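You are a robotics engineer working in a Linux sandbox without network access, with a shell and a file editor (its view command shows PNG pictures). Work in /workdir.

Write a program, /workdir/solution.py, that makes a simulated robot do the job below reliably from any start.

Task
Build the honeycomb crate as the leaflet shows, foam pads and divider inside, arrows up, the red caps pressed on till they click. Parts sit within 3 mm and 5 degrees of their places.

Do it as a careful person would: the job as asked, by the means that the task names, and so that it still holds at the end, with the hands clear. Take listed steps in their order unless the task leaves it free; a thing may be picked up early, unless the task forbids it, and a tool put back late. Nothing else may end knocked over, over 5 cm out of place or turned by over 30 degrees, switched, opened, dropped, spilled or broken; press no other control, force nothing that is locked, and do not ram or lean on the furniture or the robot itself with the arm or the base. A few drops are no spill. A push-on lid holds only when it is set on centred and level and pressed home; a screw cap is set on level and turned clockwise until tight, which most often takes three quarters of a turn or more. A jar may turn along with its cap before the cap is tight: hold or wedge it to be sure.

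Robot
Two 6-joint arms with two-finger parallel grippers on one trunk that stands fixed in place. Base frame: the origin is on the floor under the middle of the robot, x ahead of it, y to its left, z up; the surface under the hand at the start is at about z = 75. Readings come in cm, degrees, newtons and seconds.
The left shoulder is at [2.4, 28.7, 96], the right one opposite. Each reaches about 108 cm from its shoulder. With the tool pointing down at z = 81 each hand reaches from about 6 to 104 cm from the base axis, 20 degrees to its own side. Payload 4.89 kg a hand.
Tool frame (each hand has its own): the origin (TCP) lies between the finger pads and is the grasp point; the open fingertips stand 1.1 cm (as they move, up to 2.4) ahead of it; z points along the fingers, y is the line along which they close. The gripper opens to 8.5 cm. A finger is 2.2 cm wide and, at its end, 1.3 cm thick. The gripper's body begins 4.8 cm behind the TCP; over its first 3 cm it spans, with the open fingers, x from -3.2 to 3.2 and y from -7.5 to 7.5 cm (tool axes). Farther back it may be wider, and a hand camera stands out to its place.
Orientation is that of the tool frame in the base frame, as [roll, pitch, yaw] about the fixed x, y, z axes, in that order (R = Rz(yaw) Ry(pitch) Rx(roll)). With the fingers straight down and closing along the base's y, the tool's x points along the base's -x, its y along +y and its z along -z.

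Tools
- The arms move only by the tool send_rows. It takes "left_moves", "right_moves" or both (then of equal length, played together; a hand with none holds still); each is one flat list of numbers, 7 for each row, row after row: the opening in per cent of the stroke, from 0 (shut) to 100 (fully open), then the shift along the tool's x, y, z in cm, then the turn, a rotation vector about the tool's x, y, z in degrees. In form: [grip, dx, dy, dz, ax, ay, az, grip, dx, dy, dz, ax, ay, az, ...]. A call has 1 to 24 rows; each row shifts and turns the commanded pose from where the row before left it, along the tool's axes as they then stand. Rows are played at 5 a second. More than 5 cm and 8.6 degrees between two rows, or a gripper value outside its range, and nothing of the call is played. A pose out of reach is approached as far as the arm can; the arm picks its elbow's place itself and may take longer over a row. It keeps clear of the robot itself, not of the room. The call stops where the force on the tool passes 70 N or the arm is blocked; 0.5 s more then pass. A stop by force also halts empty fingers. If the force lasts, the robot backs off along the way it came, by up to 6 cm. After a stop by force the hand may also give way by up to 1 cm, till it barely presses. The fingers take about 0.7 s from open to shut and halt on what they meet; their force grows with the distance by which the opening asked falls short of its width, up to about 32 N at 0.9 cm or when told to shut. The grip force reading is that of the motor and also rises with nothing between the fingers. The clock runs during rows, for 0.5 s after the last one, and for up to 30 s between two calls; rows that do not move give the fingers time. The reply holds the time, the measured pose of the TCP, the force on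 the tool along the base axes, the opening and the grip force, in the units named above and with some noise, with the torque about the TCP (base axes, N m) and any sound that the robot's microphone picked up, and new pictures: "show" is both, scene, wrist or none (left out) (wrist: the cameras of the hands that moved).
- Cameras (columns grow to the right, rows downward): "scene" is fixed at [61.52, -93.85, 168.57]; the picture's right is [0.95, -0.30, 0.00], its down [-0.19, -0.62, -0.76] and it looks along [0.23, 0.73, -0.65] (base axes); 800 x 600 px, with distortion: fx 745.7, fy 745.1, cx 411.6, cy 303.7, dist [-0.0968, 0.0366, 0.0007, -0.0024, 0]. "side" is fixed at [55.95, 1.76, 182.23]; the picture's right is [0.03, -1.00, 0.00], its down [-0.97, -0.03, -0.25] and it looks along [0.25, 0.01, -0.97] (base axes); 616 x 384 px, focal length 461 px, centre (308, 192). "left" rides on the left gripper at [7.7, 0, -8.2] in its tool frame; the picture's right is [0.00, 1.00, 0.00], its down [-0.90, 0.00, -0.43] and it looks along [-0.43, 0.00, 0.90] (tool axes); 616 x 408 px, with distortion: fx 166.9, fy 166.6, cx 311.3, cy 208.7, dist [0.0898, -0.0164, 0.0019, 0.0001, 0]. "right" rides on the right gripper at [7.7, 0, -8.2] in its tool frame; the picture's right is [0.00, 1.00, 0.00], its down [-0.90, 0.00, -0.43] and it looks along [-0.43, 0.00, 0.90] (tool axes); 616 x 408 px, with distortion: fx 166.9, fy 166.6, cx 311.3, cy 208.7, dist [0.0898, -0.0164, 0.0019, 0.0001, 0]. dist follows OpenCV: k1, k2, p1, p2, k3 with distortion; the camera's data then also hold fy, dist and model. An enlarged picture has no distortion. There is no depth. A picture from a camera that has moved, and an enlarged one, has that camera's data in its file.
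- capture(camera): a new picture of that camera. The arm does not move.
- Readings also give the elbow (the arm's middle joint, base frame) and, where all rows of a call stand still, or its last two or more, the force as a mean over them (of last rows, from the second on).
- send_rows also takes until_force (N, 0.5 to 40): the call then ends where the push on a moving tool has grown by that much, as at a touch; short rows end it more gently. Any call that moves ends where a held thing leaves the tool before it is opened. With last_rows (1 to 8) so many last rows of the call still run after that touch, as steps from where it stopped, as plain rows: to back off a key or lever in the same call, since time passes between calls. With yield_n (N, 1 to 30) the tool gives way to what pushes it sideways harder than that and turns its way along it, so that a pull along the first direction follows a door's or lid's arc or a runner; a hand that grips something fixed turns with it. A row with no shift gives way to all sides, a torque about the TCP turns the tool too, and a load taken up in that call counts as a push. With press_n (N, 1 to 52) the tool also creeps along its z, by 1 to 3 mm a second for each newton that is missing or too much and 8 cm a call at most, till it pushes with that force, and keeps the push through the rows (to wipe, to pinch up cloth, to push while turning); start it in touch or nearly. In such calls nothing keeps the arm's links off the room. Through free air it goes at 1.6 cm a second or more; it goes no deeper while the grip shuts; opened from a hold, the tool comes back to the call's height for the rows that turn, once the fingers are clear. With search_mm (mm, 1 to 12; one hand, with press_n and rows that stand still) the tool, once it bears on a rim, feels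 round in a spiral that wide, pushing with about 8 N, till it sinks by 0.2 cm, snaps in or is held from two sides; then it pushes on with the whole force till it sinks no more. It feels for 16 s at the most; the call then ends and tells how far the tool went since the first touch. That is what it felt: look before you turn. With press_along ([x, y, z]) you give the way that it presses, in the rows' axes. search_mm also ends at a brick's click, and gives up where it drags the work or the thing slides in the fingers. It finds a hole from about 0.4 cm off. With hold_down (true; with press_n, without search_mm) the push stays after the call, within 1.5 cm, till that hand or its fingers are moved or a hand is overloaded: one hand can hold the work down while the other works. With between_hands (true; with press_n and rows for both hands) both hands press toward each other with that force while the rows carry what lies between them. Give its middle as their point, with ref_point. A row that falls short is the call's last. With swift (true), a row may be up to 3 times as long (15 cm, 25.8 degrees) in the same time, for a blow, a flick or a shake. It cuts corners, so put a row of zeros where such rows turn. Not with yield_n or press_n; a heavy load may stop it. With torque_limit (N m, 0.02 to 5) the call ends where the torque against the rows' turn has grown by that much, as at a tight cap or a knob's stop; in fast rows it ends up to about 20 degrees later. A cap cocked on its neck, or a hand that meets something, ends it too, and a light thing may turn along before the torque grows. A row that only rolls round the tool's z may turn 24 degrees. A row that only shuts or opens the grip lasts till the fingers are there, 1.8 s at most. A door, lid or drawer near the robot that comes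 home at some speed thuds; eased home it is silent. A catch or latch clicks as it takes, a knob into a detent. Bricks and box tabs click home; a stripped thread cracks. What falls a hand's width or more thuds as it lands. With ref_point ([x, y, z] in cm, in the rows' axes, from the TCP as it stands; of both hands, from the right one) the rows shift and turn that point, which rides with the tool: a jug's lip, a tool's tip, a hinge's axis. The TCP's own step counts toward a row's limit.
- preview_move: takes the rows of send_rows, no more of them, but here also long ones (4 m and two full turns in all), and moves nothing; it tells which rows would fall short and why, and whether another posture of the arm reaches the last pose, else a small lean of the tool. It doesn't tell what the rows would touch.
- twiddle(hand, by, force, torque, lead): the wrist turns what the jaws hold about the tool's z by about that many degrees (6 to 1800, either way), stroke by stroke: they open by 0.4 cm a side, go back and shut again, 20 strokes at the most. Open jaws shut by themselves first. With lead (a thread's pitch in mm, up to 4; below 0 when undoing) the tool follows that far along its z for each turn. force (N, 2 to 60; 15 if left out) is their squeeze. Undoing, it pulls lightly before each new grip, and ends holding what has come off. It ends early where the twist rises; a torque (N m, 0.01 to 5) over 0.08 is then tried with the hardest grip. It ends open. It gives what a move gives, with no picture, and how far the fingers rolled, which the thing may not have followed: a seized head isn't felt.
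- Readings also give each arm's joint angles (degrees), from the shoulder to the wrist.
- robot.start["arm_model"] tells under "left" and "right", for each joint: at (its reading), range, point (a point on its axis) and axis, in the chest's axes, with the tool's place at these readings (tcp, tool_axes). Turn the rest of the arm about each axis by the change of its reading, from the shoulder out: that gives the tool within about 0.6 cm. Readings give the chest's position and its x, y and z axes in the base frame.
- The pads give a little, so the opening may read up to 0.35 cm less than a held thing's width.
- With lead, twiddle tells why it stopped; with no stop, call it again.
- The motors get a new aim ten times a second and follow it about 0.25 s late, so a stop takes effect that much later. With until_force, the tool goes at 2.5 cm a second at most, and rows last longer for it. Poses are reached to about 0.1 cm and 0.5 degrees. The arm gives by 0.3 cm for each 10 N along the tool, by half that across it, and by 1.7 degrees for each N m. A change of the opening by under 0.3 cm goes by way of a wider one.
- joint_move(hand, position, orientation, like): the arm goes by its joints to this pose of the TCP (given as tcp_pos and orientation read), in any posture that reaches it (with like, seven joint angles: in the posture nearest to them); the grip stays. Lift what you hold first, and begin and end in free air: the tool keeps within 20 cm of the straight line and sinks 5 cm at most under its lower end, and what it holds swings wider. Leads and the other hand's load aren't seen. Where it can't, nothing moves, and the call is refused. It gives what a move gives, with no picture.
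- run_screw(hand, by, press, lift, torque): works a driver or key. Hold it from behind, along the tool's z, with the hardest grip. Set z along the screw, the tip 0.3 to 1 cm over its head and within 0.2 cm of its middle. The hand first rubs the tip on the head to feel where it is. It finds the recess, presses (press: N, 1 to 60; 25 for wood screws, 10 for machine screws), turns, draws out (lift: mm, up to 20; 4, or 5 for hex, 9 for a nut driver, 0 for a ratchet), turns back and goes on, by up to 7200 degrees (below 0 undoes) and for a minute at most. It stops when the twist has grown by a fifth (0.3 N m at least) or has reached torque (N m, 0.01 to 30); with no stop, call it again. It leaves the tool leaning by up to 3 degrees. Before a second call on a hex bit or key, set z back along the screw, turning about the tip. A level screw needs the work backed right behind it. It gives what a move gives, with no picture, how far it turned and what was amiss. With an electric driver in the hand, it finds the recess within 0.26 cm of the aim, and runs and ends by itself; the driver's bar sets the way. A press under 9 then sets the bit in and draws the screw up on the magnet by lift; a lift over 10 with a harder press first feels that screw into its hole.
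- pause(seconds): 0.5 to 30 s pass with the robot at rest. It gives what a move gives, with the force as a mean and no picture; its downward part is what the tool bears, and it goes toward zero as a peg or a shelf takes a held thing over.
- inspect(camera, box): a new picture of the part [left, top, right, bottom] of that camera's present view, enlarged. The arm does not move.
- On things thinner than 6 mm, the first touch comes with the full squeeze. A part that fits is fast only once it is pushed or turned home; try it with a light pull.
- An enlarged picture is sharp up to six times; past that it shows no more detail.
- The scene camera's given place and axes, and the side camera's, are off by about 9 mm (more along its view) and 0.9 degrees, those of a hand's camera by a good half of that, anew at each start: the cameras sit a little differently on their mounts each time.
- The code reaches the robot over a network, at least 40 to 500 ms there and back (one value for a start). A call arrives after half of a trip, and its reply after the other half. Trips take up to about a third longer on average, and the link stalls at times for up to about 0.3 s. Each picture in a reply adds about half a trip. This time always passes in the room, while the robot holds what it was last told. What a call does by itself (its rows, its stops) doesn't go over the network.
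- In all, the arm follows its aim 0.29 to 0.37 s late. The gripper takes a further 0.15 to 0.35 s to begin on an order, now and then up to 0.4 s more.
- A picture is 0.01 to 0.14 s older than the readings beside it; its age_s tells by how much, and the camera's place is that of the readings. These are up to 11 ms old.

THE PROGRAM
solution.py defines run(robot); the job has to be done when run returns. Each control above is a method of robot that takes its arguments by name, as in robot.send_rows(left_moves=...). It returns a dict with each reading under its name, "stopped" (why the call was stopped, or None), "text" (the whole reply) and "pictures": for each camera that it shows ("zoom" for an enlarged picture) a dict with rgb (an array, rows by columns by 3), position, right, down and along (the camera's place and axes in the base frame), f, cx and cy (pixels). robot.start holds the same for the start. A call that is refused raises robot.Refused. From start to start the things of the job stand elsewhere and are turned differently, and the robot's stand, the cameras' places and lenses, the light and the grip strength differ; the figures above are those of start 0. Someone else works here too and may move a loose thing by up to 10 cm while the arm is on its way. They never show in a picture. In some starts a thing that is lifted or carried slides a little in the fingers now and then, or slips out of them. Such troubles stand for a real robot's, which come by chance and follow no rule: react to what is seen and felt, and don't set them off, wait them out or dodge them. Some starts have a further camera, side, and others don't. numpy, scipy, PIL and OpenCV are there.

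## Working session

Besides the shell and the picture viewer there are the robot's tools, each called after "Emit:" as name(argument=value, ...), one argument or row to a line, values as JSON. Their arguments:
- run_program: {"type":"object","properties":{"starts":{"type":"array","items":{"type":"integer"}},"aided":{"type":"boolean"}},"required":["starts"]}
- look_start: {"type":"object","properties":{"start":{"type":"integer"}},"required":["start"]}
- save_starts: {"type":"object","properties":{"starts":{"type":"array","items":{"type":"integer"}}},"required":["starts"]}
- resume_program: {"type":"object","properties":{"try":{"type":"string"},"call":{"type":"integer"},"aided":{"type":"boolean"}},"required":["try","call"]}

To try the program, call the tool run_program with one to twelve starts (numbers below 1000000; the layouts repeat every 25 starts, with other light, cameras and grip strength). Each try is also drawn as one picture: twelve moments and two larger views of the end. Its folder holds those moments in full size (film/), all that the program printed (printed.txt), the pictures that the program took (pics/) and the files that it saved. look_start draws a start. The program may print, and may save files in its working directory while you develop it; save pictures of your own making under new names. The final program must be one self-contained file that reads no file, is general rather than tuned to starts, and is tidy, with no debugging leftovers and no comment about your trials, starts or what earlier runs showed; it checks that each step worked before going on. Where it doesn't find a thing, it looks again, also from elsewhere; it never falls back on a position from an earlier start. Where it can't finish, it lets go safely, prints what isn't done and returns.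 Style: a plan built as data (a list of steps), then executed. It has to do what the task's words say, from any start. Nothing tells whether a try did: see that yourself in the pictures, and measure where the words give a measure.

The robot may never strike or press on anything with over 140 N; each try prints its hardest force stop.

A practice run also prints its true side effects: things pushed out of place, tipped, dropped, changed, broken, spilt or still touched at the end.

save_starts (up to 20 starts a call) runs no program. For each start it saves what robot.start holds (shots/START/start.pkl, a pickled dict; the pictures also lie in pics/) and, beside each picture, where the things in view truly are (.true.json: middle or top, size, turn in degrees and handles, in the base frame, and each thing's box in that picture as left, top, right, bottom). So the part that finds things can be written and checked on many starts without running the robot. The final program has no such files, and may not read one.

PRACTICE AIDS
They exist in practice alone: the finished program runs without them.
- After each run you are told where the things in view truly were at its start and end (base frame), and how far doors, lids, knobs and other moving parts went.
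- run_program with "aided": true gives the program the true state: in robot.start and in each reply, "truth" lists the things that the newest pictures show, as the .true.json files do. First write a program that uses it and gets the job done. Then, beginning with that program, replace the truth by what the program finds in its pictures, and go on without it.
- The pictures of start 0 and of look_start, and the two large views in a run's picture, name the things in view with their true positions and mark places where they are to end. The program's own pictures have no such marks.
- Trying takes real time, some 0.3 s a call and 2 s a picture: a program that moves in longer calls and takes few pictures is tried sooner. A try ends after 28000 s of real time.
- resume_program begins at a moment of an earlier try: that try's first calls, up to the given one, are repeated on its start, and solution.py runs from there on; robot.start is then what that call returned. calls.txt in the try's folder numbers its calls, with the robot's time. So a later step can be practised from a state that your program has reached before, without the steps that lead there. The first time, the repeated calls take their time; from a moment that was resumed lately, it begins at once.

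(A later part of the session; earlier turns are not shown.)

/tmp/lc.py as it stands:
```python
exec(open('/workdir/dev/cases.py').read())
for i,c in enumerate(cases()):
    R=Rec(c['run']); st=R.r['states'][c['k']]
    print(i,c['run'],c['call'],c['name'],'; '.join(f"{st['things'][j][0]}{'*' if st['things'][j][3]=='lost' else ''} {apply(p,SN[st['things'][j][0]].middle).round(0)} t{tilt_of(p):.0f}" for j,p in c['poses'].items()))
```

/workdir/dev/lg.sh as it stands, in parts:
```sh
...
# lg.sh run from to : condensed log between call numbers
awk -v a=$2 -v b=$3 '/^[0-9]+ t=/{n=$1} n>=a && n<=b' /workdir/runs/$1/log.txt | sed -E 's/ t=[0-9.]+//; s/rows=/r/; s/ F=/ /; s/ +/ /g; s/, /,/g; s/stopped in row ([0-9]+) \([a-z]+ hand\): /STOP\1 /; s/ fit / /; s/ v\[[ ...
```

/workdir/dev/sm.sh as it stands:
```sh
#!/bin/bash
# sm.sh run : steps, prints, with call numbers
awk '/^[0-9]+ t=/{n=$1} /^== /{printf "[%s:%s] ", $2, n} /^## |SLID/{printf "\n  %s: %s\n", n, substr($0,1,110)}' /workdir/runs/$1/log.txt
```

Emit:
run_program(
  starts=[92,93,94,95,96,97,98,99,100,101,102,103],
  aided=true,
)

```text
start 92: the program ran to its end; ended at 996 s after 530 calls; force stops 0; side effects: none; picture: runs/041_start92/film.png
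truly, at the start (base frame, cm): corner post middle [90.5, -16.0, 82.1], turned -90.0 degrees; corner post middle [90.5, -20.0, 82.1], turned 0.0 degrees; corner post middle [89.5, -25.0, 82.1], turned 90.0 degrees; corner post middle [89.5, -31.0, 82.1], turned 180.0 degrees; short wall middle [66.4, -24.5, 80.8], turned -90.0 degrees; short wall middle [69.7, -24.5, 80.8], turned -90.0 degrees; white divider middle [73.0, -24.5, 80.0], turned -90.0 degrees; long wall middle [76.3, -24.5, 80.8], turned -90.0 degrees; long wall middle [79.6, -24.5, 80.8], turned -90.0 degrees; foam pad middle [89.2, 28.9, 76.0], turned -97.0 degrees; foam pad middle [97.8, 31.8, 76.0], turned -100.0 degrees; crate lid middle [73.6, 34.3, 77.2], turned -85.0 degrees; corner cap middle [92.0, 14.1, 75.9], turned -1.0 degrees; corner cap middle [93.8, 7.5, 75.9], turned -25.0 degrees; corner cap middle [93.4, 1.6, 75.9], turned 24.0 degrees; corner cap middle [90.1, -4.8, 75.9], turned -26.0 degrees
truly, at the end (base frame, cm): corner post middle [81.8, -5.8, 86.6], turned 87.0 degrees; corner post middle [68.5, -5.9, 86.6], turned 0.0 degrees; corner post middle [81.7, 14.0, 86.6], turned -180.0 degrees; corner post middle [68.4, 14.1, 86.6], turned -90.0 degrees; short wall middle [75.1, -6.4, 85.3], turned -180.0 degrees; short wall middle [75.1, 14.6, 85.3], turned 0.0 degrees; white divider middle [75.1, 4.2, 84.5], turned -90.0 degrees; long wall middle [67.9, 4.1, 85.3], turned -90.0 degrees; long wall middle [82.4, 4.1, 85.3], turned -90.0 degrees; foam pad middle [78.8, 4.0, 81.3], turned -90.0 degrees; foam pad middle [71.3, 4.2, 81.3], turned -90.0 degrees; crate lid middle [75.1, 4.1, 92.5], turned -90.0 degrees; corner cap middle [67.9, 14.6, 92.7], turned -9.0 degrees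; corner cap middle [82.3, 14.6, 92.7], turned -39.0 degrees; corner cap middle [82.3, -6.4, 92.7], turned 4.0 degrees; corner cap middle [67.9, -6.4, 92.7], turned -25.0 degrees
The crate is built.
calls 530 pictures 138 cpu 91 clock 995.7 wall 901 threads 2

start 93: the program ran to its end; ended at 1160 s after 542 calls; force stops 0; side effects: none; picture: runs/041_start93/film.png
truly, at the start (base frame, cm): corner post middle [90.5, -16.0, 82.1], turned -90.0 degrees; corner post middle [90.5, -20.0, 82.1], turned 0.0 degrees; corner post middle [89.5, -25.0, 82.1], turned 90.0 degrees; corner post middle [89.5, -31.0, 82.1], turned 180.0 degrees; short wall middle [66.4, -24.5, 80.8], turned -90.0 degrees; short wall middle [69.7, -24.5, 80.8], turned -90.0 degrees; white divider middle [73.0, -24.5, 80.0], turned -90.0 degrees; long wall middle [76.3, -24.5, 80.8], turned -90.0 degrees; long wall middle [79.6, -24.5, 80.8], turned -90.0 degrees; foam pad middle [87.9, 28.0, 76.0], turned -77.0 degrees; foam pad middle [97.7, 28.9, 76.0], turned -86.0 degrees; crate lid middle [72.8, 34.4, 77.2], turned -91.0 degrees; corner cap middle [89.8, 16.3, 75.9], turned 3.0 degrees; corner cap middle [90.1, 10.1, 75.9], turned 25.0 degrees; corner cap middle [92.3, 0.5, 75.9], turned 0.0 degrees; corner cap middle [89.9, -5.7, 75.9], turned -16.0 degrees
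truly, at the end (base frame, cm): corner post middle [81.9, 14.0, 86.6], turned -179.0 degrees; corner post middle [68.5, -5.9, 86.6], turned 0.0 degrees; corner post middle [81.8, -5.9, 86.6], turned 91.0 degrees; corner post middle [68.5, 14.0, 86.6], turned -90.0 degrees; short wall middle [75.2, -6.5, 85.3], turned -180.0 degrees; short wall middle [75.2, 14.5, 85.3], turned 0.0 degrees; white divider middle [75.2, 4.2, 84.5], turned -90.0 degrees; long wall middle [68.0, 4.1, 85.3], turned -90.0 degrees; long wall middle [82.4, 4.1, 85.3], turned -90.0 degrees; foam pad middle [78.9, 4.1, 81.3], turned -90.0 degrees; foam pad middle [71.4, 4.1, 81.3], turned -90.0 degrees; crate lid middle [75.2, 4.2, 92.5], turned -90.0 degrees; corner cap middle [82.4, 14.6, 92.7], turned -5.0 degrees; corner cap middle [68.0, 14.6, 92.7], turned 11.0 degrees; corner cap middle [82.4, -6.5, 92.7], turned -18.0 degrees; corner cap middle [68.0, -6.4, 92.7], turned -15.0 degrees
The crate is built.
calls 542 pictures 138 cpu 93 clock 1159.4 wall 978 threads 2

start 94: the program ran to its end; ended at 1084 s after 550 calls; force stops 0; side effects: none; picture: runs/041_start94/film.png
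truly, at the start (base frame, cm): corner post middle [90.5, -16.0, 82.1], turned -90.0 degrees; corner post middle [90.5, -20.0, 82.1], turned 0.0 degrees; corner post middle [89.5, -25.0, 82.1], turned 90.0 degrees; corner post middle [89.5, -31.0, 82.1], turned 180.0 degrees; short wall middle [66.4, -24.5, 80.8], turned -90.0 degrees; short wall middle [69.7, -24.5, 80.8], turned -90.0 degrees; white divider middle [73.0, -24.5, 80.0], turned -90.0 degrees; long wall middle [76.3, -24.5, 80.8], turned -90.0 degrees; long wall middle [79.6, -24.5, 80.8], turned -90.0 degrees; foam pad middle [89.5, 31.0, 76.0], turned -82.0 degrees; foam pad middle [97.7, 31.9, 76.0], turned -89.0 degrees; crate lid middle [74.3, 35.2, 77.2], turned -92.0 degrees; corner cap middle [92.8, 16.8, 75.9], turned -39.0 degrees; corner cap middle [95.5, 11.1, 75.9], turned -13.0 degrees; corner cap middle [93.3, 5.6, 75.9], turned -3.0 degrees; corner cap middle [98.7, 5.0, 75.9], turned -6.0 degrees
truly, at the end (base frame, cm): corner post middle [81.9, 14.1, 86.6], turned -179.0 degrees; corner post middle [68.6, -5.9, 86.6], turned 0.0 degrees; corner post middle [81.9, -5.8, 86.6], turned 89.0 degrees; corner post middle [68.6, 14.0, 86.6], turned -90.0 degrees; short wall middle [75.2, -6.4, 85.3], turned 0.0 degrees; short wall middle [75.2, 14.6, 85.3], turned 0.0 degrees; white divider middle [75.3, 4.1, 84.5], turned -90.0 degrees; long wall middle [68.1, 4.1, 85.3], turned -90.0 degrees; long wall middle [82.5, 4.1, 85.3], turned -90.0 degrees; foam pad middle [79.0, 4.0, 81.3], turned -90.0 degrees; foam pad middle [71.5, 4.1, 81.3], turned -90.0 degrees; crate lid middle [75.2, 4.1, 92.5], turned -90.0 degrees; corner cap middle [68.1, 14.6, 92.7], turned -60.0 degrees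; corner cap middle [82.5, 14.6, 92.7], turned 9.0 degrees; corner cap middle [68.0, -6.4, 92.7], turned -15.0 degrees; corner cap middle [82.4, -6.4, 92.7], turned -27.0 degrees
The crate is built.
calls 550 pictures 144 cpu 96 clock 1083.9 wall 919 threads 2

start 95: the program ran to its end; ended at 1374 s after 608 calls; force stops 0; side effects: none; picture: runs/041_start95/film.png
truly, at the start (base frame, cm): corner post middle [90.5, -16.0, 82.1], turned -90.0 degrees; corner post middle [90.5, -20.0, 82.1], turned 0.0 degrees; corner post middle [89.5, -25.0, 82.1], turned 90.0 degrees; corner post middle [89.5, -31.0, 82.1], turned 180.0 degrees; short wall middle [66.4, -24.5, 80.8], turned -90.0 degrees; short wall middle [69.7, -24.5, 80.8], turned -90.0 degrees; white divider middle [73.0, -24.5, 80.0], turned -90.0 degrees; long wall middle [76.3, -24.5, 80.8], turned -90.0 degrees; long wall middle [79.6, -24.5, 80.8], turned -90.0 degrees; foam pad middle [90.7, 32.6, 76.0], turned -90.0 degrees; foam pad middle [97.8, 33.4, 76.0], turned -93.0 degrees; crate lid middle [74.8, 34.5, 77.2], turned -85.0 degrees; corner cap middle [90.8, 13.3, 75.9], turned 9.0 degrees; corner cap middle [91.3, 6.2, 75.9], turned -26.0 degrees; corner cap middle [95.3, 0.5, 75.9], turned 11.0 degrees; corner cap middle [92.6, -7.9, 75.9], turned 38.0 degrees
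truly, at the end (base frame, cm): corner post middle [81.8, 13.9, 86.6], turned -180.0 degrees; corner post middle [68.6, -6.1, 86.6], turned 0.0 degrees; corner post middle [81.8, -6.0, 86.6], turned 91.0 degrees; corner post middle [68.5, 13.8, 86.6], turned -90.0 degrees; short wall middle [75.2, -6.6, 85.3], turned -180.0 degrees; short wall middle [75.1, 14.5, 85.3], turned -179.0 degrees; white divider middle [75.2, 3.7, 84.5], turned -90.0 degrees; long wall middle [68.0, 3.8, 85.3], turned -90.0 degrees; long wall middle [82.4, 4.0, 85.3], turned -90.0 degrees; foam pad middle [78.9, 4.0, 81.3], turned -90.0 degrees; foam pad middle [71.4, 3.9, 81.3], turned -89.0 degrees; crate lid middle [75.2, 3.9, 92.5], turned -89.0 degrees; corner cap middle [82.3, 14.5, 92.7], turned -6.0 degrees; corner cap middle [67.9, 14.4, 92.7], turned -42.0 degrees; corner cap middle [82.4, -6.6, 92.7], turned 34.0 degrees; corner cap middle [68.0, -6.6, 92.7], turned 41.0 degrees
the fingers did not get hold of the short wall; trying again
the cap is not where it was; trying again
The crate is built.
calls 608 pictures 164 cpu 122 clock 1374.2 wall 1173 threads 2

start 96: the program ran to its end; ended at 1410 s after 630 calls; force stops 0; side effects: kd cap0 on the floor; picture: runs/041_start96/film.png
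truly, at the start (base frame, cm): corner post middle [90.5, -16.0, 82.1], turned -90.0 degrees; corner post middle [90.5, -20.0, 82.1], turned 0.0 degrees; corner post middle [89.5, -25.0, 82.1], turned 90.0 degrees; corner post middle [89.5, -31.0, 82.1], turned 180.0 degrees; short wall middle [66.4, -24.5, 80.8], turned -90.0 degrees; short wall middle [69.7, -24.5, 80.8], turned -90.0 degrees; white divider middle [73.0, -24.5, 80.0], turned -90.0 degrees; long wall middle [76.3, -24.5, 80.8], turned -90.0 degrees; long wall middle [79.6, -24.5, 80.8], turned -90.0 degrees; foam pad middle [89.7, 35.8, 76.0], turned -94.0 degrees; foam pad middle [98.2, 33.2, 76.0], turned -89.0 degrees; crate lid middle [75.1, 38.1, 77.2], turned -87.0 degrees; corner cap middle [92.7, 19.4, 75.9], turned -9.0 degrees; corner cap middle [92.4, 8.9, 75.9], turned 23.0 degrees; corner cap middle [92.7, 2.6, 75.9], turned -21.0 degrees; corner cap middle [91.3, -7.9, 75.9], turned 25.0 degrees
truly, at the end (base frame, cm): corner post middle [81.7, 14.1, 86.6], turned 180.0 degrees; corner post middle [68.4, -5.8, 86.6], turned 0.0 degrees; corner post middle [81.7, -5.8, 86.6], turned 90.0 degrees; corner post middle [68.4, 14.1, 86.6], turned -90.0 degrees; short wall middle [75.1, -6.3, 85.3], turned 0.0 degrees; short wall middle [75.1, 14.6, 85.3], turned 180.0 degrees; white divider middle [75.1, 4.2, 84.5], turned -90.0 degrees; long wall middle [67.9, 4.2, 85.3], turned -90.0 degrees; long wall middle [82.2, 4.2, 85.3], turned -90.0 degrees; foam pad middle [78.8, 4.0, 81.3], turned -90.0 degrees; foam pad middle [71.3, 4.2, 81.3], turned -90.0 degrees; crate lid middle [75.1, 4.0, 92.5], turned -90.0 degrees; corner cap middle [-6.1, 38.2, 0.9], turned -123.0 degrees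; corner cap middle [90.2, 28.0, 75.9], turned 13.0 degrees; corner cap middle [93.1, 40.0, 75.9], turned 33.0 degrees; corner cap middle [95.1, 23.1, 75.9], turned 14.0 degrees
  #181 left [94.69, 24.43, 80.38] [-0.1 -0.3  0. ] stopped in row 16 (left hand): the held thing left the tool; the comma []
the cap slipped out of the fingers; trying again
  #502 left [71.83, 18.47, 98.07] [0.2 1.  0. ] stopped in row 15 (left hand): the held thing left the tool; the comma ['heard: thud, thud']
the cap slipped out of the fingers; trying again
the cap is not to be found; trying again
Stopped: the cap is not to be found. Not done:
calls 630 pictures 191 cpu 227 clock 1410.3 wall 1244 threads 2

start 97: the program ran to its end; ended at 1626 s after 744 calls; force stops 0; side effects: none; picture: runs/041_start97/film.png
truly, at the start (base frame, cm): corner post middle [90.5, -16.0, 82.1], turned -90.0 degrees; corner post middle [90.5, -20.0, 82.1], turned 0.0 degrees; corner post middle [89.5, -25.0, 82.1], turned 90.0 degrees; corner post middle [89.5, -31.0, 82.1], turned 180.0 degrees; short wall middle [66.4, -24.5, 80.8], turned -90.0 degrees; short wall middle [69.7, -24.5, 80.8], turned -90.0 degrees; white divider middle [73.0, -24.5, 80.0], turned -90.0 degrees; long wall middle [76.3, -24.5, 80.8], turned -90.0 degrees; long wall middle [79.6, -24.5, 80.8], turned -90.0 degrees; foam pad middle [89.5, 33.9, 76.0], turned -87.0 degrees; foam pad middle [97.0, 31.0, 76.0], turned -90.0 degrees; crate lid middle [73.8, 36.0, 77.2], turned -90.0 degrees; corner cap middle [91.0, 13.8, 75.9], turned 10.0 degrees; corner cap middle [93.6, 7.8, 75.9], turned 1.0 degrees; corner cap middle [95.7, 1.7, 75.9], turned -20.0 degrees; corner cap middle [94.2, -4.1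, 75.9], turned -9.0 degrees
truly, at the end (base frame, cm): corner post middle [81.8, -5.9, 86.6], turned 89.0 degrees; corner post middle [68.5, -5.9, 86.6], turned 1.0 degrees; corner post middle [81.8, 14.0, 86.6], turned 180.0 degrees; corner post middle [68.5, 14.0, 86.6], turned -89.0 degrees; short wall middle [75.2, 14.6, 85.3], turned -180.0 degrees; short wall middle [75.1, -6.4, 85.3], turned 180.0 degrees; white divider middle [75.2, 4.1, 84.5], turned -90.0 degrees; long wall middle [68.0, 4.0, 85.3], turned -90.0 degrees; long wall middle [82.4, 4.1, 85.3], turned -90.0 degrees; foam pad middle [78.8, 4.0, 81.3], turned -90.0 degrees; foam pad middle [71.5, 4.0, 81.3], turned -90.0 degrees; crate lid middle [75.1, 4.1, 92.5], turned -90.0 degrees; corner cap middle [82.4, 14.6, 92.7], turned 3.0 degrees; corner cap middle [68.0, 14.5, 92.7], turned -12.0 degrees; corner cap middle [67.9, -6.5, 92.7], turned 31.0 degrees; corner cap middle [82.4, -6.4, 92.7], turned -9.0 degrees
  #77 left [86.13, 25.1, 88.99] [ 0.4  0.5 -1.2] stopped in row 9 (left hand): the held thing left the tool; the comman []
the pad slipped out of the fingers; trying again
the pad is not where it was; trying again
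  #460 right [69.95, -21.27, 104.38] [ 0.1 -0.1  1.2] stopped in row 14 (right hand): the held thing left the tool; the comm ['heard: thud']
the short wall slipped out of the fingers; trying again
The crate is built.
calls 744 pictures 191 cpu 219 clock 1626.1 wall 1413 threads 2

start 98: the program ran to its end; ended at 1384 s after 625 calls; force stops 0; side effects: none; picture: runs/041_start98/film.png
truly, at the start (base frame, cm): corner post middle [90.5, -16.0, 82.1], turned -90.0 degrees; corner post middle [90.5, -20.0, 82.1], turned 0.0 degrees; corner post middle [89.5, -25.0, 82.1], turned 90.0 degrees; corner post middle [89.5, -31.0, 82.1], turned 180.0 degrees; short wall middle [66.4, -24.5, 80.8], turned -90.0 degrees; short wall middle [69.7, -24.5, 80.8], turned -90.0 degrees; white divider middle [73.0, -24.5, 80.0], turned -90.0 degrees; long wall middle [76.3, -24.5, 80.8], turned -90.0 degrees; long wall middle [79.6, -24.5, 80.8], turned -90.0 degrees; foam pad middle [86.8, 30.4, 76.0], turned -87.0 degrees; foam pad middle [95.9, 32.0, 76.0], turned -79.0 degrees; crate lid middle [73.2, 34.3, 77.2], turned -90.0 degrees; corner cap middle [89.8, 16.2, 75.9], turned -13.0 degrees; corner cap middle [91.3, 9.3, 75.9], turned 8.0 degrees; corner cap middle [91.6, 3.3, 75.9], turned -19.0 degrees; corner cap middle [97.0, -4.0, 75.9], turned -33.0 degrees
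truly, at the end (base frame, cm): corner post middle [81.8, 14.0, 86.6], turned 178.0 degrees; corner post middle [68.5, -6.0, 86.6], turned -2.0 degrees; corner post middle [81.8, -6.0, 86.6], turned 91.0 degrees; corner post middle [68.5, 13.9, 86.6], turned -90.0 degrees; short wall middle [75.1, -6.6, 85.3], turned 0.0 degrees; short wall middle [75.1, 14.6, 85.3], turned 0.0 degrees; white divider middle [75.2, 4.2, 84.5], turned -90.0 degrees; long wall middle [68.0, 4.0, 85.3], turned -90.0 degrees; long wall middle [82.3, 4.0, 85.3], turned -90.0 degrees; foam pad middle [78.9, 3.9, 81.3], turned -90.0 degrees; foam pad middle [71.3, 4.1, 81.3], turned -90.0 degrees; crate lid middle [75.1, 3.9, 92.5], turned -90.0 degrees; corner cap middle [82.3, -6.5, 92.7], turned -34.0 degrees; corner cap middle [67.9, 14.5, 92.7], turned -7.0 degrees; corner cap middle [67.9, -6.5, 92.7], turned 35.0 degrees; corner cap middle [82.4, 14.5, 92.7], turned -26.0 degrees
the cap is not where it was; trying again
The crate is built.
calls 625 pictures 161 cpu 113 clock 1383.7 wall 1197 threads 2

start 99: the program ran to its end; ended at 1112 s after 576 calls; force stops 0; side effects: none; picture: runs/041_start99/film.png
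truly, at the start (base frame, cm): corner post middle [90.5, -16.0, 82.1], turned -90.0 degrees; corner post middle [90.5, -20.0, 82.1], turned 0.0 degrees; corner post middle [89.5, -25.0, 82.1], turned 90.0 degrees; corner post middle [89.5, -31.0, 82.1], turned 180.0 degrees; short wall middle [66.4, -24.5, 80.8], turned -90.0 degrees; short wall middle [69.7, -24.5, 80.8], turned -90.0 degrees; white divider middle [73.0, -24.5, 80.0], turned -90.0 degrees; long wall middle [76.3, -24.5, 80.8], turned -90.0 degrees; long wall middle [79.6, -24.5, 80.8], turned -90.0 degrees; foam pad middle [89.0, 31.0, 76.0], turned -90.0 degrees; foam pad middle [97.0, 36.3, 76.0], turned -80.0 degrees; crate lid middle [75.5, 36.1, 77.2], turned -92.0 degrees; corner cap middle [91.0, 17.6, 75.9], turned -4.0 degrees; corner cap middle [96.4, 0.5, 75.9], turned 0.0 degrees; corner cap middle [91.4, 12.1, 75.9], turned -23.0 degrees; corner cap middle [91.2, -0.1, 75.9], turned 22.0 degrees
truly, at the end (base frame, cm): corner post middle [81.7, 14.1, 86.6], turned 180.0 degrees; corner post middle [68.4, -5.9, 86.6], turned 0.0 degrees; corner post middle [81.8, -5.8, 86.6], turned 88.0 degrees; corner post middle [68.4, 14.1, 86.6], turned -90.0 degrees; short wall middle [75.0, -6.4, 85.3], turned -180.0 degrees; short wall middle [75.0, 14.6, 85.3], turned 180.0 degrees; white divider middle [75.1, 4.2, 84.5], turned -90.0 degrees; long wall middle [67.9, 4.1, 85.3], turned -90.0 degrees; long wall middle [82.3, 4.1, 85.3], turned -90.0 degrees; foam pad middle [78.8, 4.0, 81.3], turned -90.0 degrees; foam pad middle [71.4, 4.1, 81.3], turned -90.0 degrees; crate lid middle [75.1, 4.1, 92.5], turned -90.0 degrees; corner cap middle [67.9, 14.6, 92.7], turned -26.0 degrees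; corner cap middle [67.9, -6.4, 92.7], turned -12.0 degrees; corner cap middle [82.3, 14.6, 92.7], turned -2.0 degrees; corner cap middle [82.3, -6.4, 92.7], turned 39.0 degrees
The crate is built.
calls 576 pictures 138 cpu 91 clock 1111.4 wall 964 threads 2

start 100: the program ran to its end; ended at 1038 s after 561 calls; force stops 0; side effects: none; picture: runs/041_start100/film.png
truly, at the start (base frame, cm): corner post middle [90.5, -16.0, 82.1], turned -90.0 degrees; corner post middle [90.5, -20.0, 82.1], turned 0.0 degrees; corner post middle [89.5, -25.0, 82.1], turned 90.0 degrees; corner post middle [89.5, -31.0, 82.1], turned 180.0 degrees; short wall middle [66.4, -24.5, 80.8], turned -90.0 degrees; short wall middle [69.7, -24.5, 80.8], turned -90.0 degrees; white divider middle [73.0, -24.5, 80.0], turned -90.0 degrees; long wall middle [76.3, -24.5, 80.8], turned -90.0 degrees; long wall middle [79.6, -24.5, 80.8], turned -90.0 degrees; foam pad middle [89.0, 31.0, 76.0], turned -90.0 degrees; foam pad middle [97.9, 31.8, 76.0], turned -91.0 degrees; crate lid middle [75.2, 37.7, 77.2], turned -89.0 degrees; corner cap middle [91.2, 17.8, 75.9], turned -25.0 degrees; corner cap middle [91.8, 8.1, 75.9], turned -12.0 degrees; corner cap middle [91.0, 1.1, 75.9], turned 27.0 degrees; corner cap middle [93.0, -4.8, 75.9], turned 6.0 degrees
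truly, at the end (base frame, cm): corner post middle [81.8, -5.9, 86.6], turned 89.0 degrees; corner post middle [68.5, -5.8, 86.6], turned 0.0 degrees; corner post middle [81.8, 14.1, 86.6], turned 180.0 degrees; corner post middle [68.5, 14.1, 86.6], turned -90.0 degrees; short wall middle [75.1, -6.4, 85.3], turned 0.0 degrees; short wall middle [75.1, 14.7, 85.3], turned -180.0 degrees; white divider middle [75.2, 4.1, 84.5], turned -90.0 degrees; long wall middle [67.9, 4.1, 85.3], turned -90.0 degrees; long wall middle [82.3, 4.2, 85.3], turned -90.0 degrees; foam pad middle [78.9, 4.1, 81.3], turned -90.0 degrees; foam pad middle [71.4, 4.2, 81.3], turned -90.0 degrees; crate lid middle [75.1, 4.0, 92.5], turned -90.0 degrees; corner cap middle [67.9, 14.6, 92.7], turned -33.0 degrees; corner cap middle [68.0, -6.4, 92.7], turned 11.0 degrees; corner cap middle [82.4, 14.6, 92.7], turned 18.0 degrees; corner cap middle [82.4, -6.4, 92.7], turned 44.0 degrees
The crate is built.
calls 561 pictures 140 cpu 92 clock 1038.2 wall 937 threads 2

start 101: the program ran to its end; ended at 1588 s after 715 calls; force stops 0; side effects: none; picture: runs/041_start101/film.png
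truly, at the start (base frame, cm): corner post middle [90.5, -16.0, 82.1], turned -90.0 degrees; corner post middle [90.5, -20.0, 82.1], turned 0.0 degrees; corner post middle [89.5, -25.0, 82.1], turned 90.0 degrees; corner post middle [89.5, -31.0, 82.1], turned 180.0 degrees; short wall middle [66.4, -24.5, 80.8], turned -90.0 degrees; short wall middle [69.7, -24.5, 80.8], turned -90.0 degrees; white divider middle [73.0, -24.5, 80.0], turned -90.0 degrees; long wall middle [76.3, -24.5, 80.8], turned -90.0 degrees; long wall middle [79.6, -24.5, 80.8], turned -90.0 degrees; foam pad middle [86.3, 30.6, 76.0], turned -86.0 degrees; foam pad middle [95.5, 36.4, 76.0], turned -96.0 degrees; crate lid middle [71.5, 33.5, 77.2], turned -92.0 degrees; corner cap middle [89.2, 17.2, 75.9], turned 23.0 degrees; corner cap middle [92.6, 7.7, 75.9], turned -3.0 degrees; corner cap middle [95.2, 0.3, 75.9], turned 7.0 degrees; corner cap middle [91.9, -7.3, 75.9], turned -17.0 degrees
truly, at the end (base frame, cm): corner post middle [81.8, -6.0, 86.6], turned 90.0 degrees; corner post middle [68.5, -6.0, 86.6], turned -1.0 degrees; corner post middle [81.7, 13.9, 86.6], turned -180.0 degrees; corner post middle [68.4, 13.9, 86.6], turned -90.0 degrees; short wall middle [75.1, -6.6, 85.3], turned -180.0 degrees; short wall middle [75.0, 14.5, 85.3], turned 180.0 degrees; white divider middle [75.1, 3.8, 84.5], turned -90.0 degrees; long wall middle [67.9, 3.9, 85.3], turned -90.0 degrees; long wall middle [82.3, 4.0, 85.3], turned -90.0 degrees; foam pad middle [78.9, 4.0, 81.3], turned -90.0 degrees; foam pad middle [71.5, 3.9, 81.3], turned -90.0 degrees; crate lid middle [75.2, 3.9, 92.5], turned -90.0 degrees; corner cap middle [82.3, 14.4, 92.7], turned 16.0 degrees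; corner cap middle [67.9, 14.5, 92.7], turned -15.0 degrees; corner cap middle [82.3, -6.6, 92.7], turned 89.0 degrees; corner cap middle [67.9, -6.6, 92.7], turned 157.0 degrees
  #92 left [81.5, 17.9, 88.05] [-0.2 -0.5 -0.8] stopped in row 13 (left hand): the held thing left the tool; the comma ['heard: thud']
the pad slipped out of the fingers; trying again
  #193 left [91.18, 23.68, 82.31] [ 0.2 -0.2  0.6] stopped in row 12 (left hand): the held thing left the tool; the comma []
the cap slipped out of the fingers; trying again
  #238 left [91.55, 13.03, 80.77] [0.  1.3 0.4] stopped in row 11 (left hand): the held thing left the tool; the comma []
the cap slipped out of the fingers; trying again
the cap cannot be set down as it is held; trying again
  #638 left [68.17, -6.61, 96.02] [-2.8  1.6 24. ]  ['heard: snap']
the cap is not where it was left; trying again
calls 715 pictures 191 cpu 178 clock 1588.1 wall 1375 threads 2

start 102: the program ran to its end; ended at 1043 s after 555 calls; force stops 0; side effects: none; picture: runs/041_start102/film.png
truly, at the start (base frame, cm): corner post middle [90.5, -16.0, 82.1], turned -90.0 degrees; corner post middle [90.5, -20.0, 82.1], turned 0.0 degrees; corner post middle [89.5, -25.0, 82.1], turned 90.0 degrees; corner post middle [89.5, -31.0, 82.1], turned 180.0 degrees; short wall middle [66.4, -24.5, 80.8], turned -90.0 degrees; short wall middle [69.7, -24.5, 80.8], turned -90.0 degrees; white divider middle [73.0, -24.5, 80.0], turned -90.0 degrees; long wall middle [76.3, -24.5, 80.8], turned -90.0 degrees; long wall middle [79.6, -24.5, 80.8], turned -90.0 degrees; foam pad middle [88.8, 35.3, 76.0], turned -92.0 degrees; foam pad middle [97.1, 30.4, 76.0], turned -87.0 degrees; crate lid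 middle [74.6, 37.6, 77.2], turned -87.0 degrees; corner cap middle [96.3, 13.4, 75.9], turned -24.0 degrees; corner cap middle [96.1, 2.3, 75.9], turned -12.0 degrees; corner cap middle [89.5, 3.1, 75.9], turned -7.0 degrees; corner cap middle [91.1, -8.4, 75.9], turned 17.0 degrees
truly, at the end (base frame, cm): corner post middle [81.7, 14.0, 86.6], turned 179.0 degrees; corner post middle [68.4, -5.8, 86.6], turned 0.0 degrees; corner post middle [81.7, -5.8, 86.6], turned 90.0 degrees; corner post middle [68.5, 14.1, 86.6], turned -90.0 degrees; short wall middle [75.0, -6.4, 85.3], turned 0.0 degrees; short wall middle [75.1, 14.6, 85.3], turned 0.0 degrees; white divider middle [75.1, 4.1, 84.5], turned -90.0 degrees; long wall middle [67.9, 4.1, 85.3], turned -90.0 degrees; long wall middle [82.2, 4.1, 85.3], turned -90.0 degrees; foam pad middle [78.8, 4.0, 81.3], turned -90.0 degrees; foam pad middle [71.5, 4.1, 81.3], turned -90.0 degrees; crate lid middle [75.1, 4.1, 92.5], turned -90.0 degrees; corner cap middle [67.9, 14.6, 92.7], turned -3.0 degrees; corner cap middle [82.3, -6.4, 92.7], turned 11.0 degrees; corner cap middle [82.3, 14.6, 92.7], turned -18.0 degrees; corner cap middle [67.9, -6.4, 92.7], turned 20.0 degrees
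The crate is built.
calls 555 pictures 138 cpu 93 clock 1043.4 wall 914 threads 2

start 103: the program ran to its end; ended at 1078 s after 536 calls; force stops 0; side effects: none; picture: runs/041_start103/film.png
truly, at the start (base frame, cm): corner post middle [90.5, -16.0, 82.1], turned -90.0 degrees; corner post middle [90.5, -20.0, 82.1], turned 0.0 degrees; corner post middle [89.5, -25.0, 82.1], turned 90.0 degrees; corner post middle [89.5, -31.0, 82.1], turned 180.0 degrees; short wall middle [66.4, -24.5, 80.8], turned -90.0 degrees; short wall middle [69.7, -24.5, 80.8], turned -90.0 degrees; white divider middle [73.0, -24.5, 80.0], turned -90.0 degrees; long wall middle [76.3, -24.5, 80.8], turned -90.0 degrees; long wall middle [79.6, -24.5, 80.8], turned -90.0 degrees; foam pad middle [87.2, 35.3, 76.0], turned -78.0 degrees; foam pad middle [97.1, 36.6, 76.0], turned -93.0 degrees; crate lid middle [72.3, 37.4, 77.2], turned -90.0 degrees; corner cap middle [90.4, 15.6, 75.9], turned -29.0 degrees; corner cap middle [95.2, 7.3, 75.9], turned 7.0 degrees; corner cap middle [90.1, 8.5, 75.9], turned -20.0 degrees; corner cap middle [92.3, -1.1, 75.9], turned 2.0 degrees
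truly, at the end (base frame, cm): corner post middle [81.8, -5.9, 86.6], turned 88.0 degrees; corner post middle [68.4, -5.9, 86.6], turned 0.0 degrees; corner post middle [81.7, 14.0, 86.6], turned 180.0 degrees; corner post middle [68.4, 14.0, 86.6], turned -90.0 degrees; short wall middle [75.1, -6.4, 85.3], turned -180.0 degrees; short wall middle [75.1, 14.6, 85.3], turned 180.0 degrees; white divider middle [75.1, 4.0, 84.5], turned -90.0 degrees; long wall middle [67.9, 4.0, 85.3], turned -90.0 degrees; long wall middle [82.3, 4.1, 85.3], turned -90.0 degrees; foam pad middle [78.7, 4.0, 81.3], turned -90.0 degrees; foam pad middle [71.5, 4.2, 81.3], turned -90.0 degrees; crate lid middle [75.1, 4.0, 92.5], turned -90.0 degrees; corner cap middle [82.3, 14.6, 92.7], turned -51.0 degrees; corner cap middle [82.3, -6.5, 92.7], turned -2.0 degrees; corner cap middle [67.9, 14.5, 92.7], turned -32.0 degrees; corner cap middle [67.9, -6.5, 92.7], turned 15.0 degrees
The crate is built.
calls 536 pictures 141 cpu 95 clock 1078.0 wall 929 threads 2
```

```bash
cd /workdir; python3 dev/cases.py 041_start96 041_start97 041_start101 >/dev/null 2>&1; grep -H "held thing left" runs/0{2[4-9],3[0-9],4[01]}_*/log.txt | grep -v '##' | sed -E 's/runs.//; s/.log.txt//; s/ t=[0-9.]+//; s/ o=.*F=\[[^]]*\]//; s/stopped in row ([0-9]+).*(\[.heard.*|$)/row \1/' | cut -c1-90; python3 /tmp/lc.py | tail -n +106 | cut -c1-120; dev/sm.sh 041_start101 | cut -c1-150
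```

```text
024_start8:73 left rows=14  p=[82.26, 12.14, 90.05] row 13
025_start27:178 left rows=5 6 p=[94.91, 29.18, 80.32] row 1
025_start27:524 left rows=24  p=[82.7, 23.69, 96.89] row 15
025_start29:332 right rows=17  p=[76.09, -24.3, 103.23] row 8
025_start30:155 left rows=16  p=[89.78, 36.84, 81.72] row 16
025_start30:284 right rows=24  p=[89.39, -14.57, 93.63] row 9
025_start35:581 left rows=21  p=[89.18, 17.69, 98.34] row 14
026_start35:476 right rows=15  p=[68.9, -18.55, 98.83] row 9
026_start40:87 left rows=6 20 p=[96.45, 29.08, 81.22] row 6
027_start47:758 left rows=15  p=[67.98, 14.38, 99.6] row 15
027_start48:94 left rows=7 10 p=[70.95, 4.13, 90.77] row 2
027_start48:300 right rows=15  p=[71.79, -8.65, 97.39] row 15
028_start52:208 right rows=24  p=[89.04, -10.05, 99.92] row 16
030_start62:81 left rows=5 6 p=[78.9, 4.01, 85.51] row 5
031_start66:163 left rows=16  p=[92.37, 21.48, 82.35] row 13
031_start66:663 left rows=21  p=[73.89, 17.77, 101.79] row 16
035_start70:73 left rows=19  p=[85.22, 19.26, 89.38] row 11
035_start72:519 left rows=24 10 p=[71.17, 4.08, 91.15] row 20
035_start78:240 right rows=16  p=[87.21, -18.7, 97.72] row 9
038_start0:32 right rows=17  p=[66.44, -24.6, 103.55] row 1
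040_start90:1186 left rows=17  p=[70.56, 15.99, 99.99] row 16
041_start101:92 left rows=19  p=[81.5, 17.9, 88.05] row 13
041_start101:193 left rows=18  p=[91.18, 23.68, 82.31] row 12
041_start101:238 left rows=17  p=[91.55, 13.03, 80.77] row 11
041_start96:181 left rows=16  p=[94.69, 24.43, 80.38] row 16
041_start96:502 left rows=17  p=[71.83, 18.47, 98.07] row 15
041_start97:77 left rows=17  p=[86.13, 25.1, 88.99] row 9
041_start97:460 right rows=24  p=[69.95, -21.27, 104.38] row 14
105 041_start96 181 cap cap* [95. 15. 76.] t2
106 041_start96 502 cap cap* [-6. 38.  1.] t178
107 041_start97 77 pad pad* [90. 34. 76.] t0
108 041_start97 460 short wall short wall* [ 75. -24.  77.] t90
109 041_start101 92 pad pad* [90. 28. 75.] t12
110 041_start101 193 cap cap* [95. 11. 76.] t85
111 041_start101 238 cap cap* [96.  1. 76.] t178
[0:] [1:32] [2:61] [3:82] 
  92: ##   #92 left [81.5, 17.9, 88.05] [-0.2 -0.5 -0.8] stopped in row 13 (left hand): the held thing left the tool

  92: ## the pad slipped out of the fingers; trying again
[4:134] 
  193: ##   #193 left [91.18, 23.68, 82.31] [ 0.2 -0.2  0.6] stopped in row 12 (left hand): the held thing left the t

  193: ## the cap slipped out of the fingers; trying again

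  238: ##   #238 left [91.55, 13.03, 80.77] [0.  1.3 0.4] stopped in row 11 (left hand): the held thing left the tool

  238: ## the cap slipped out of the fingers; trying again

  260: ## the cap cannot be set down as it is held; trying again
[5:290] [6:314] [7:334] [8:354] [9:376] [10:396] [11:404] [12:431] [13:458] [14:467] [15:499] [16:539] [17:548] 
  559:    hold lid True 1.19 1.5 SLID
[18:567] [19:590] [20:610] 
  638: ##   #638 left [68.17, -6.61, 96.02] [-2.8  1.6 24. ]  ['heard: snap']
[21:640] 
  661: ## the cap is not where it was left; trying again
[22:704] 
  712: ## The crate is built.

  715: ## calls 715 pictures 191 cpu 178 clock 1588.1 wall 1375 threads 2
```

```bash
cd /workdir; ls; wc -l src/*.py; awk 'length>100' src/*.py | head; cat dev/build.sh; ls runs | tail -15
```

```text
__pycache__
dev
pics
runs
shots
solution.py
src
src_025
src_027
src_029
src_030
src_035
src_040
start0
summ.py
   182 src/a_geometry.py
   242 src/b_parts.py
   405 src/c_vision.py
   205 src/d_hands.py
   124 src/e_grips.py
   494 src/f_cell.py
   207 src/g_choice.py
   333 src/h_handler.py
   342 src/i_builder.py
    47 src/j_plan.py
  2581 total
#!/bin/bash
cd /workdir
if [ "$1" = final ]; then cat src/[a-z]_*.py > solution.py; else cat src/[a-z]_*.py dev/wrap.py > solution.py; fi
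python3 -c "import ast;ast.parse(open('solution.py').read())" && wc -l solution.py
040_start89
040_start90
040_start91
041_start100
041_start101
041_start102
041_start103
041_start92
041_start93
041_start94
041_start95
041_start96
041_start97
041_start98
041_start99
```

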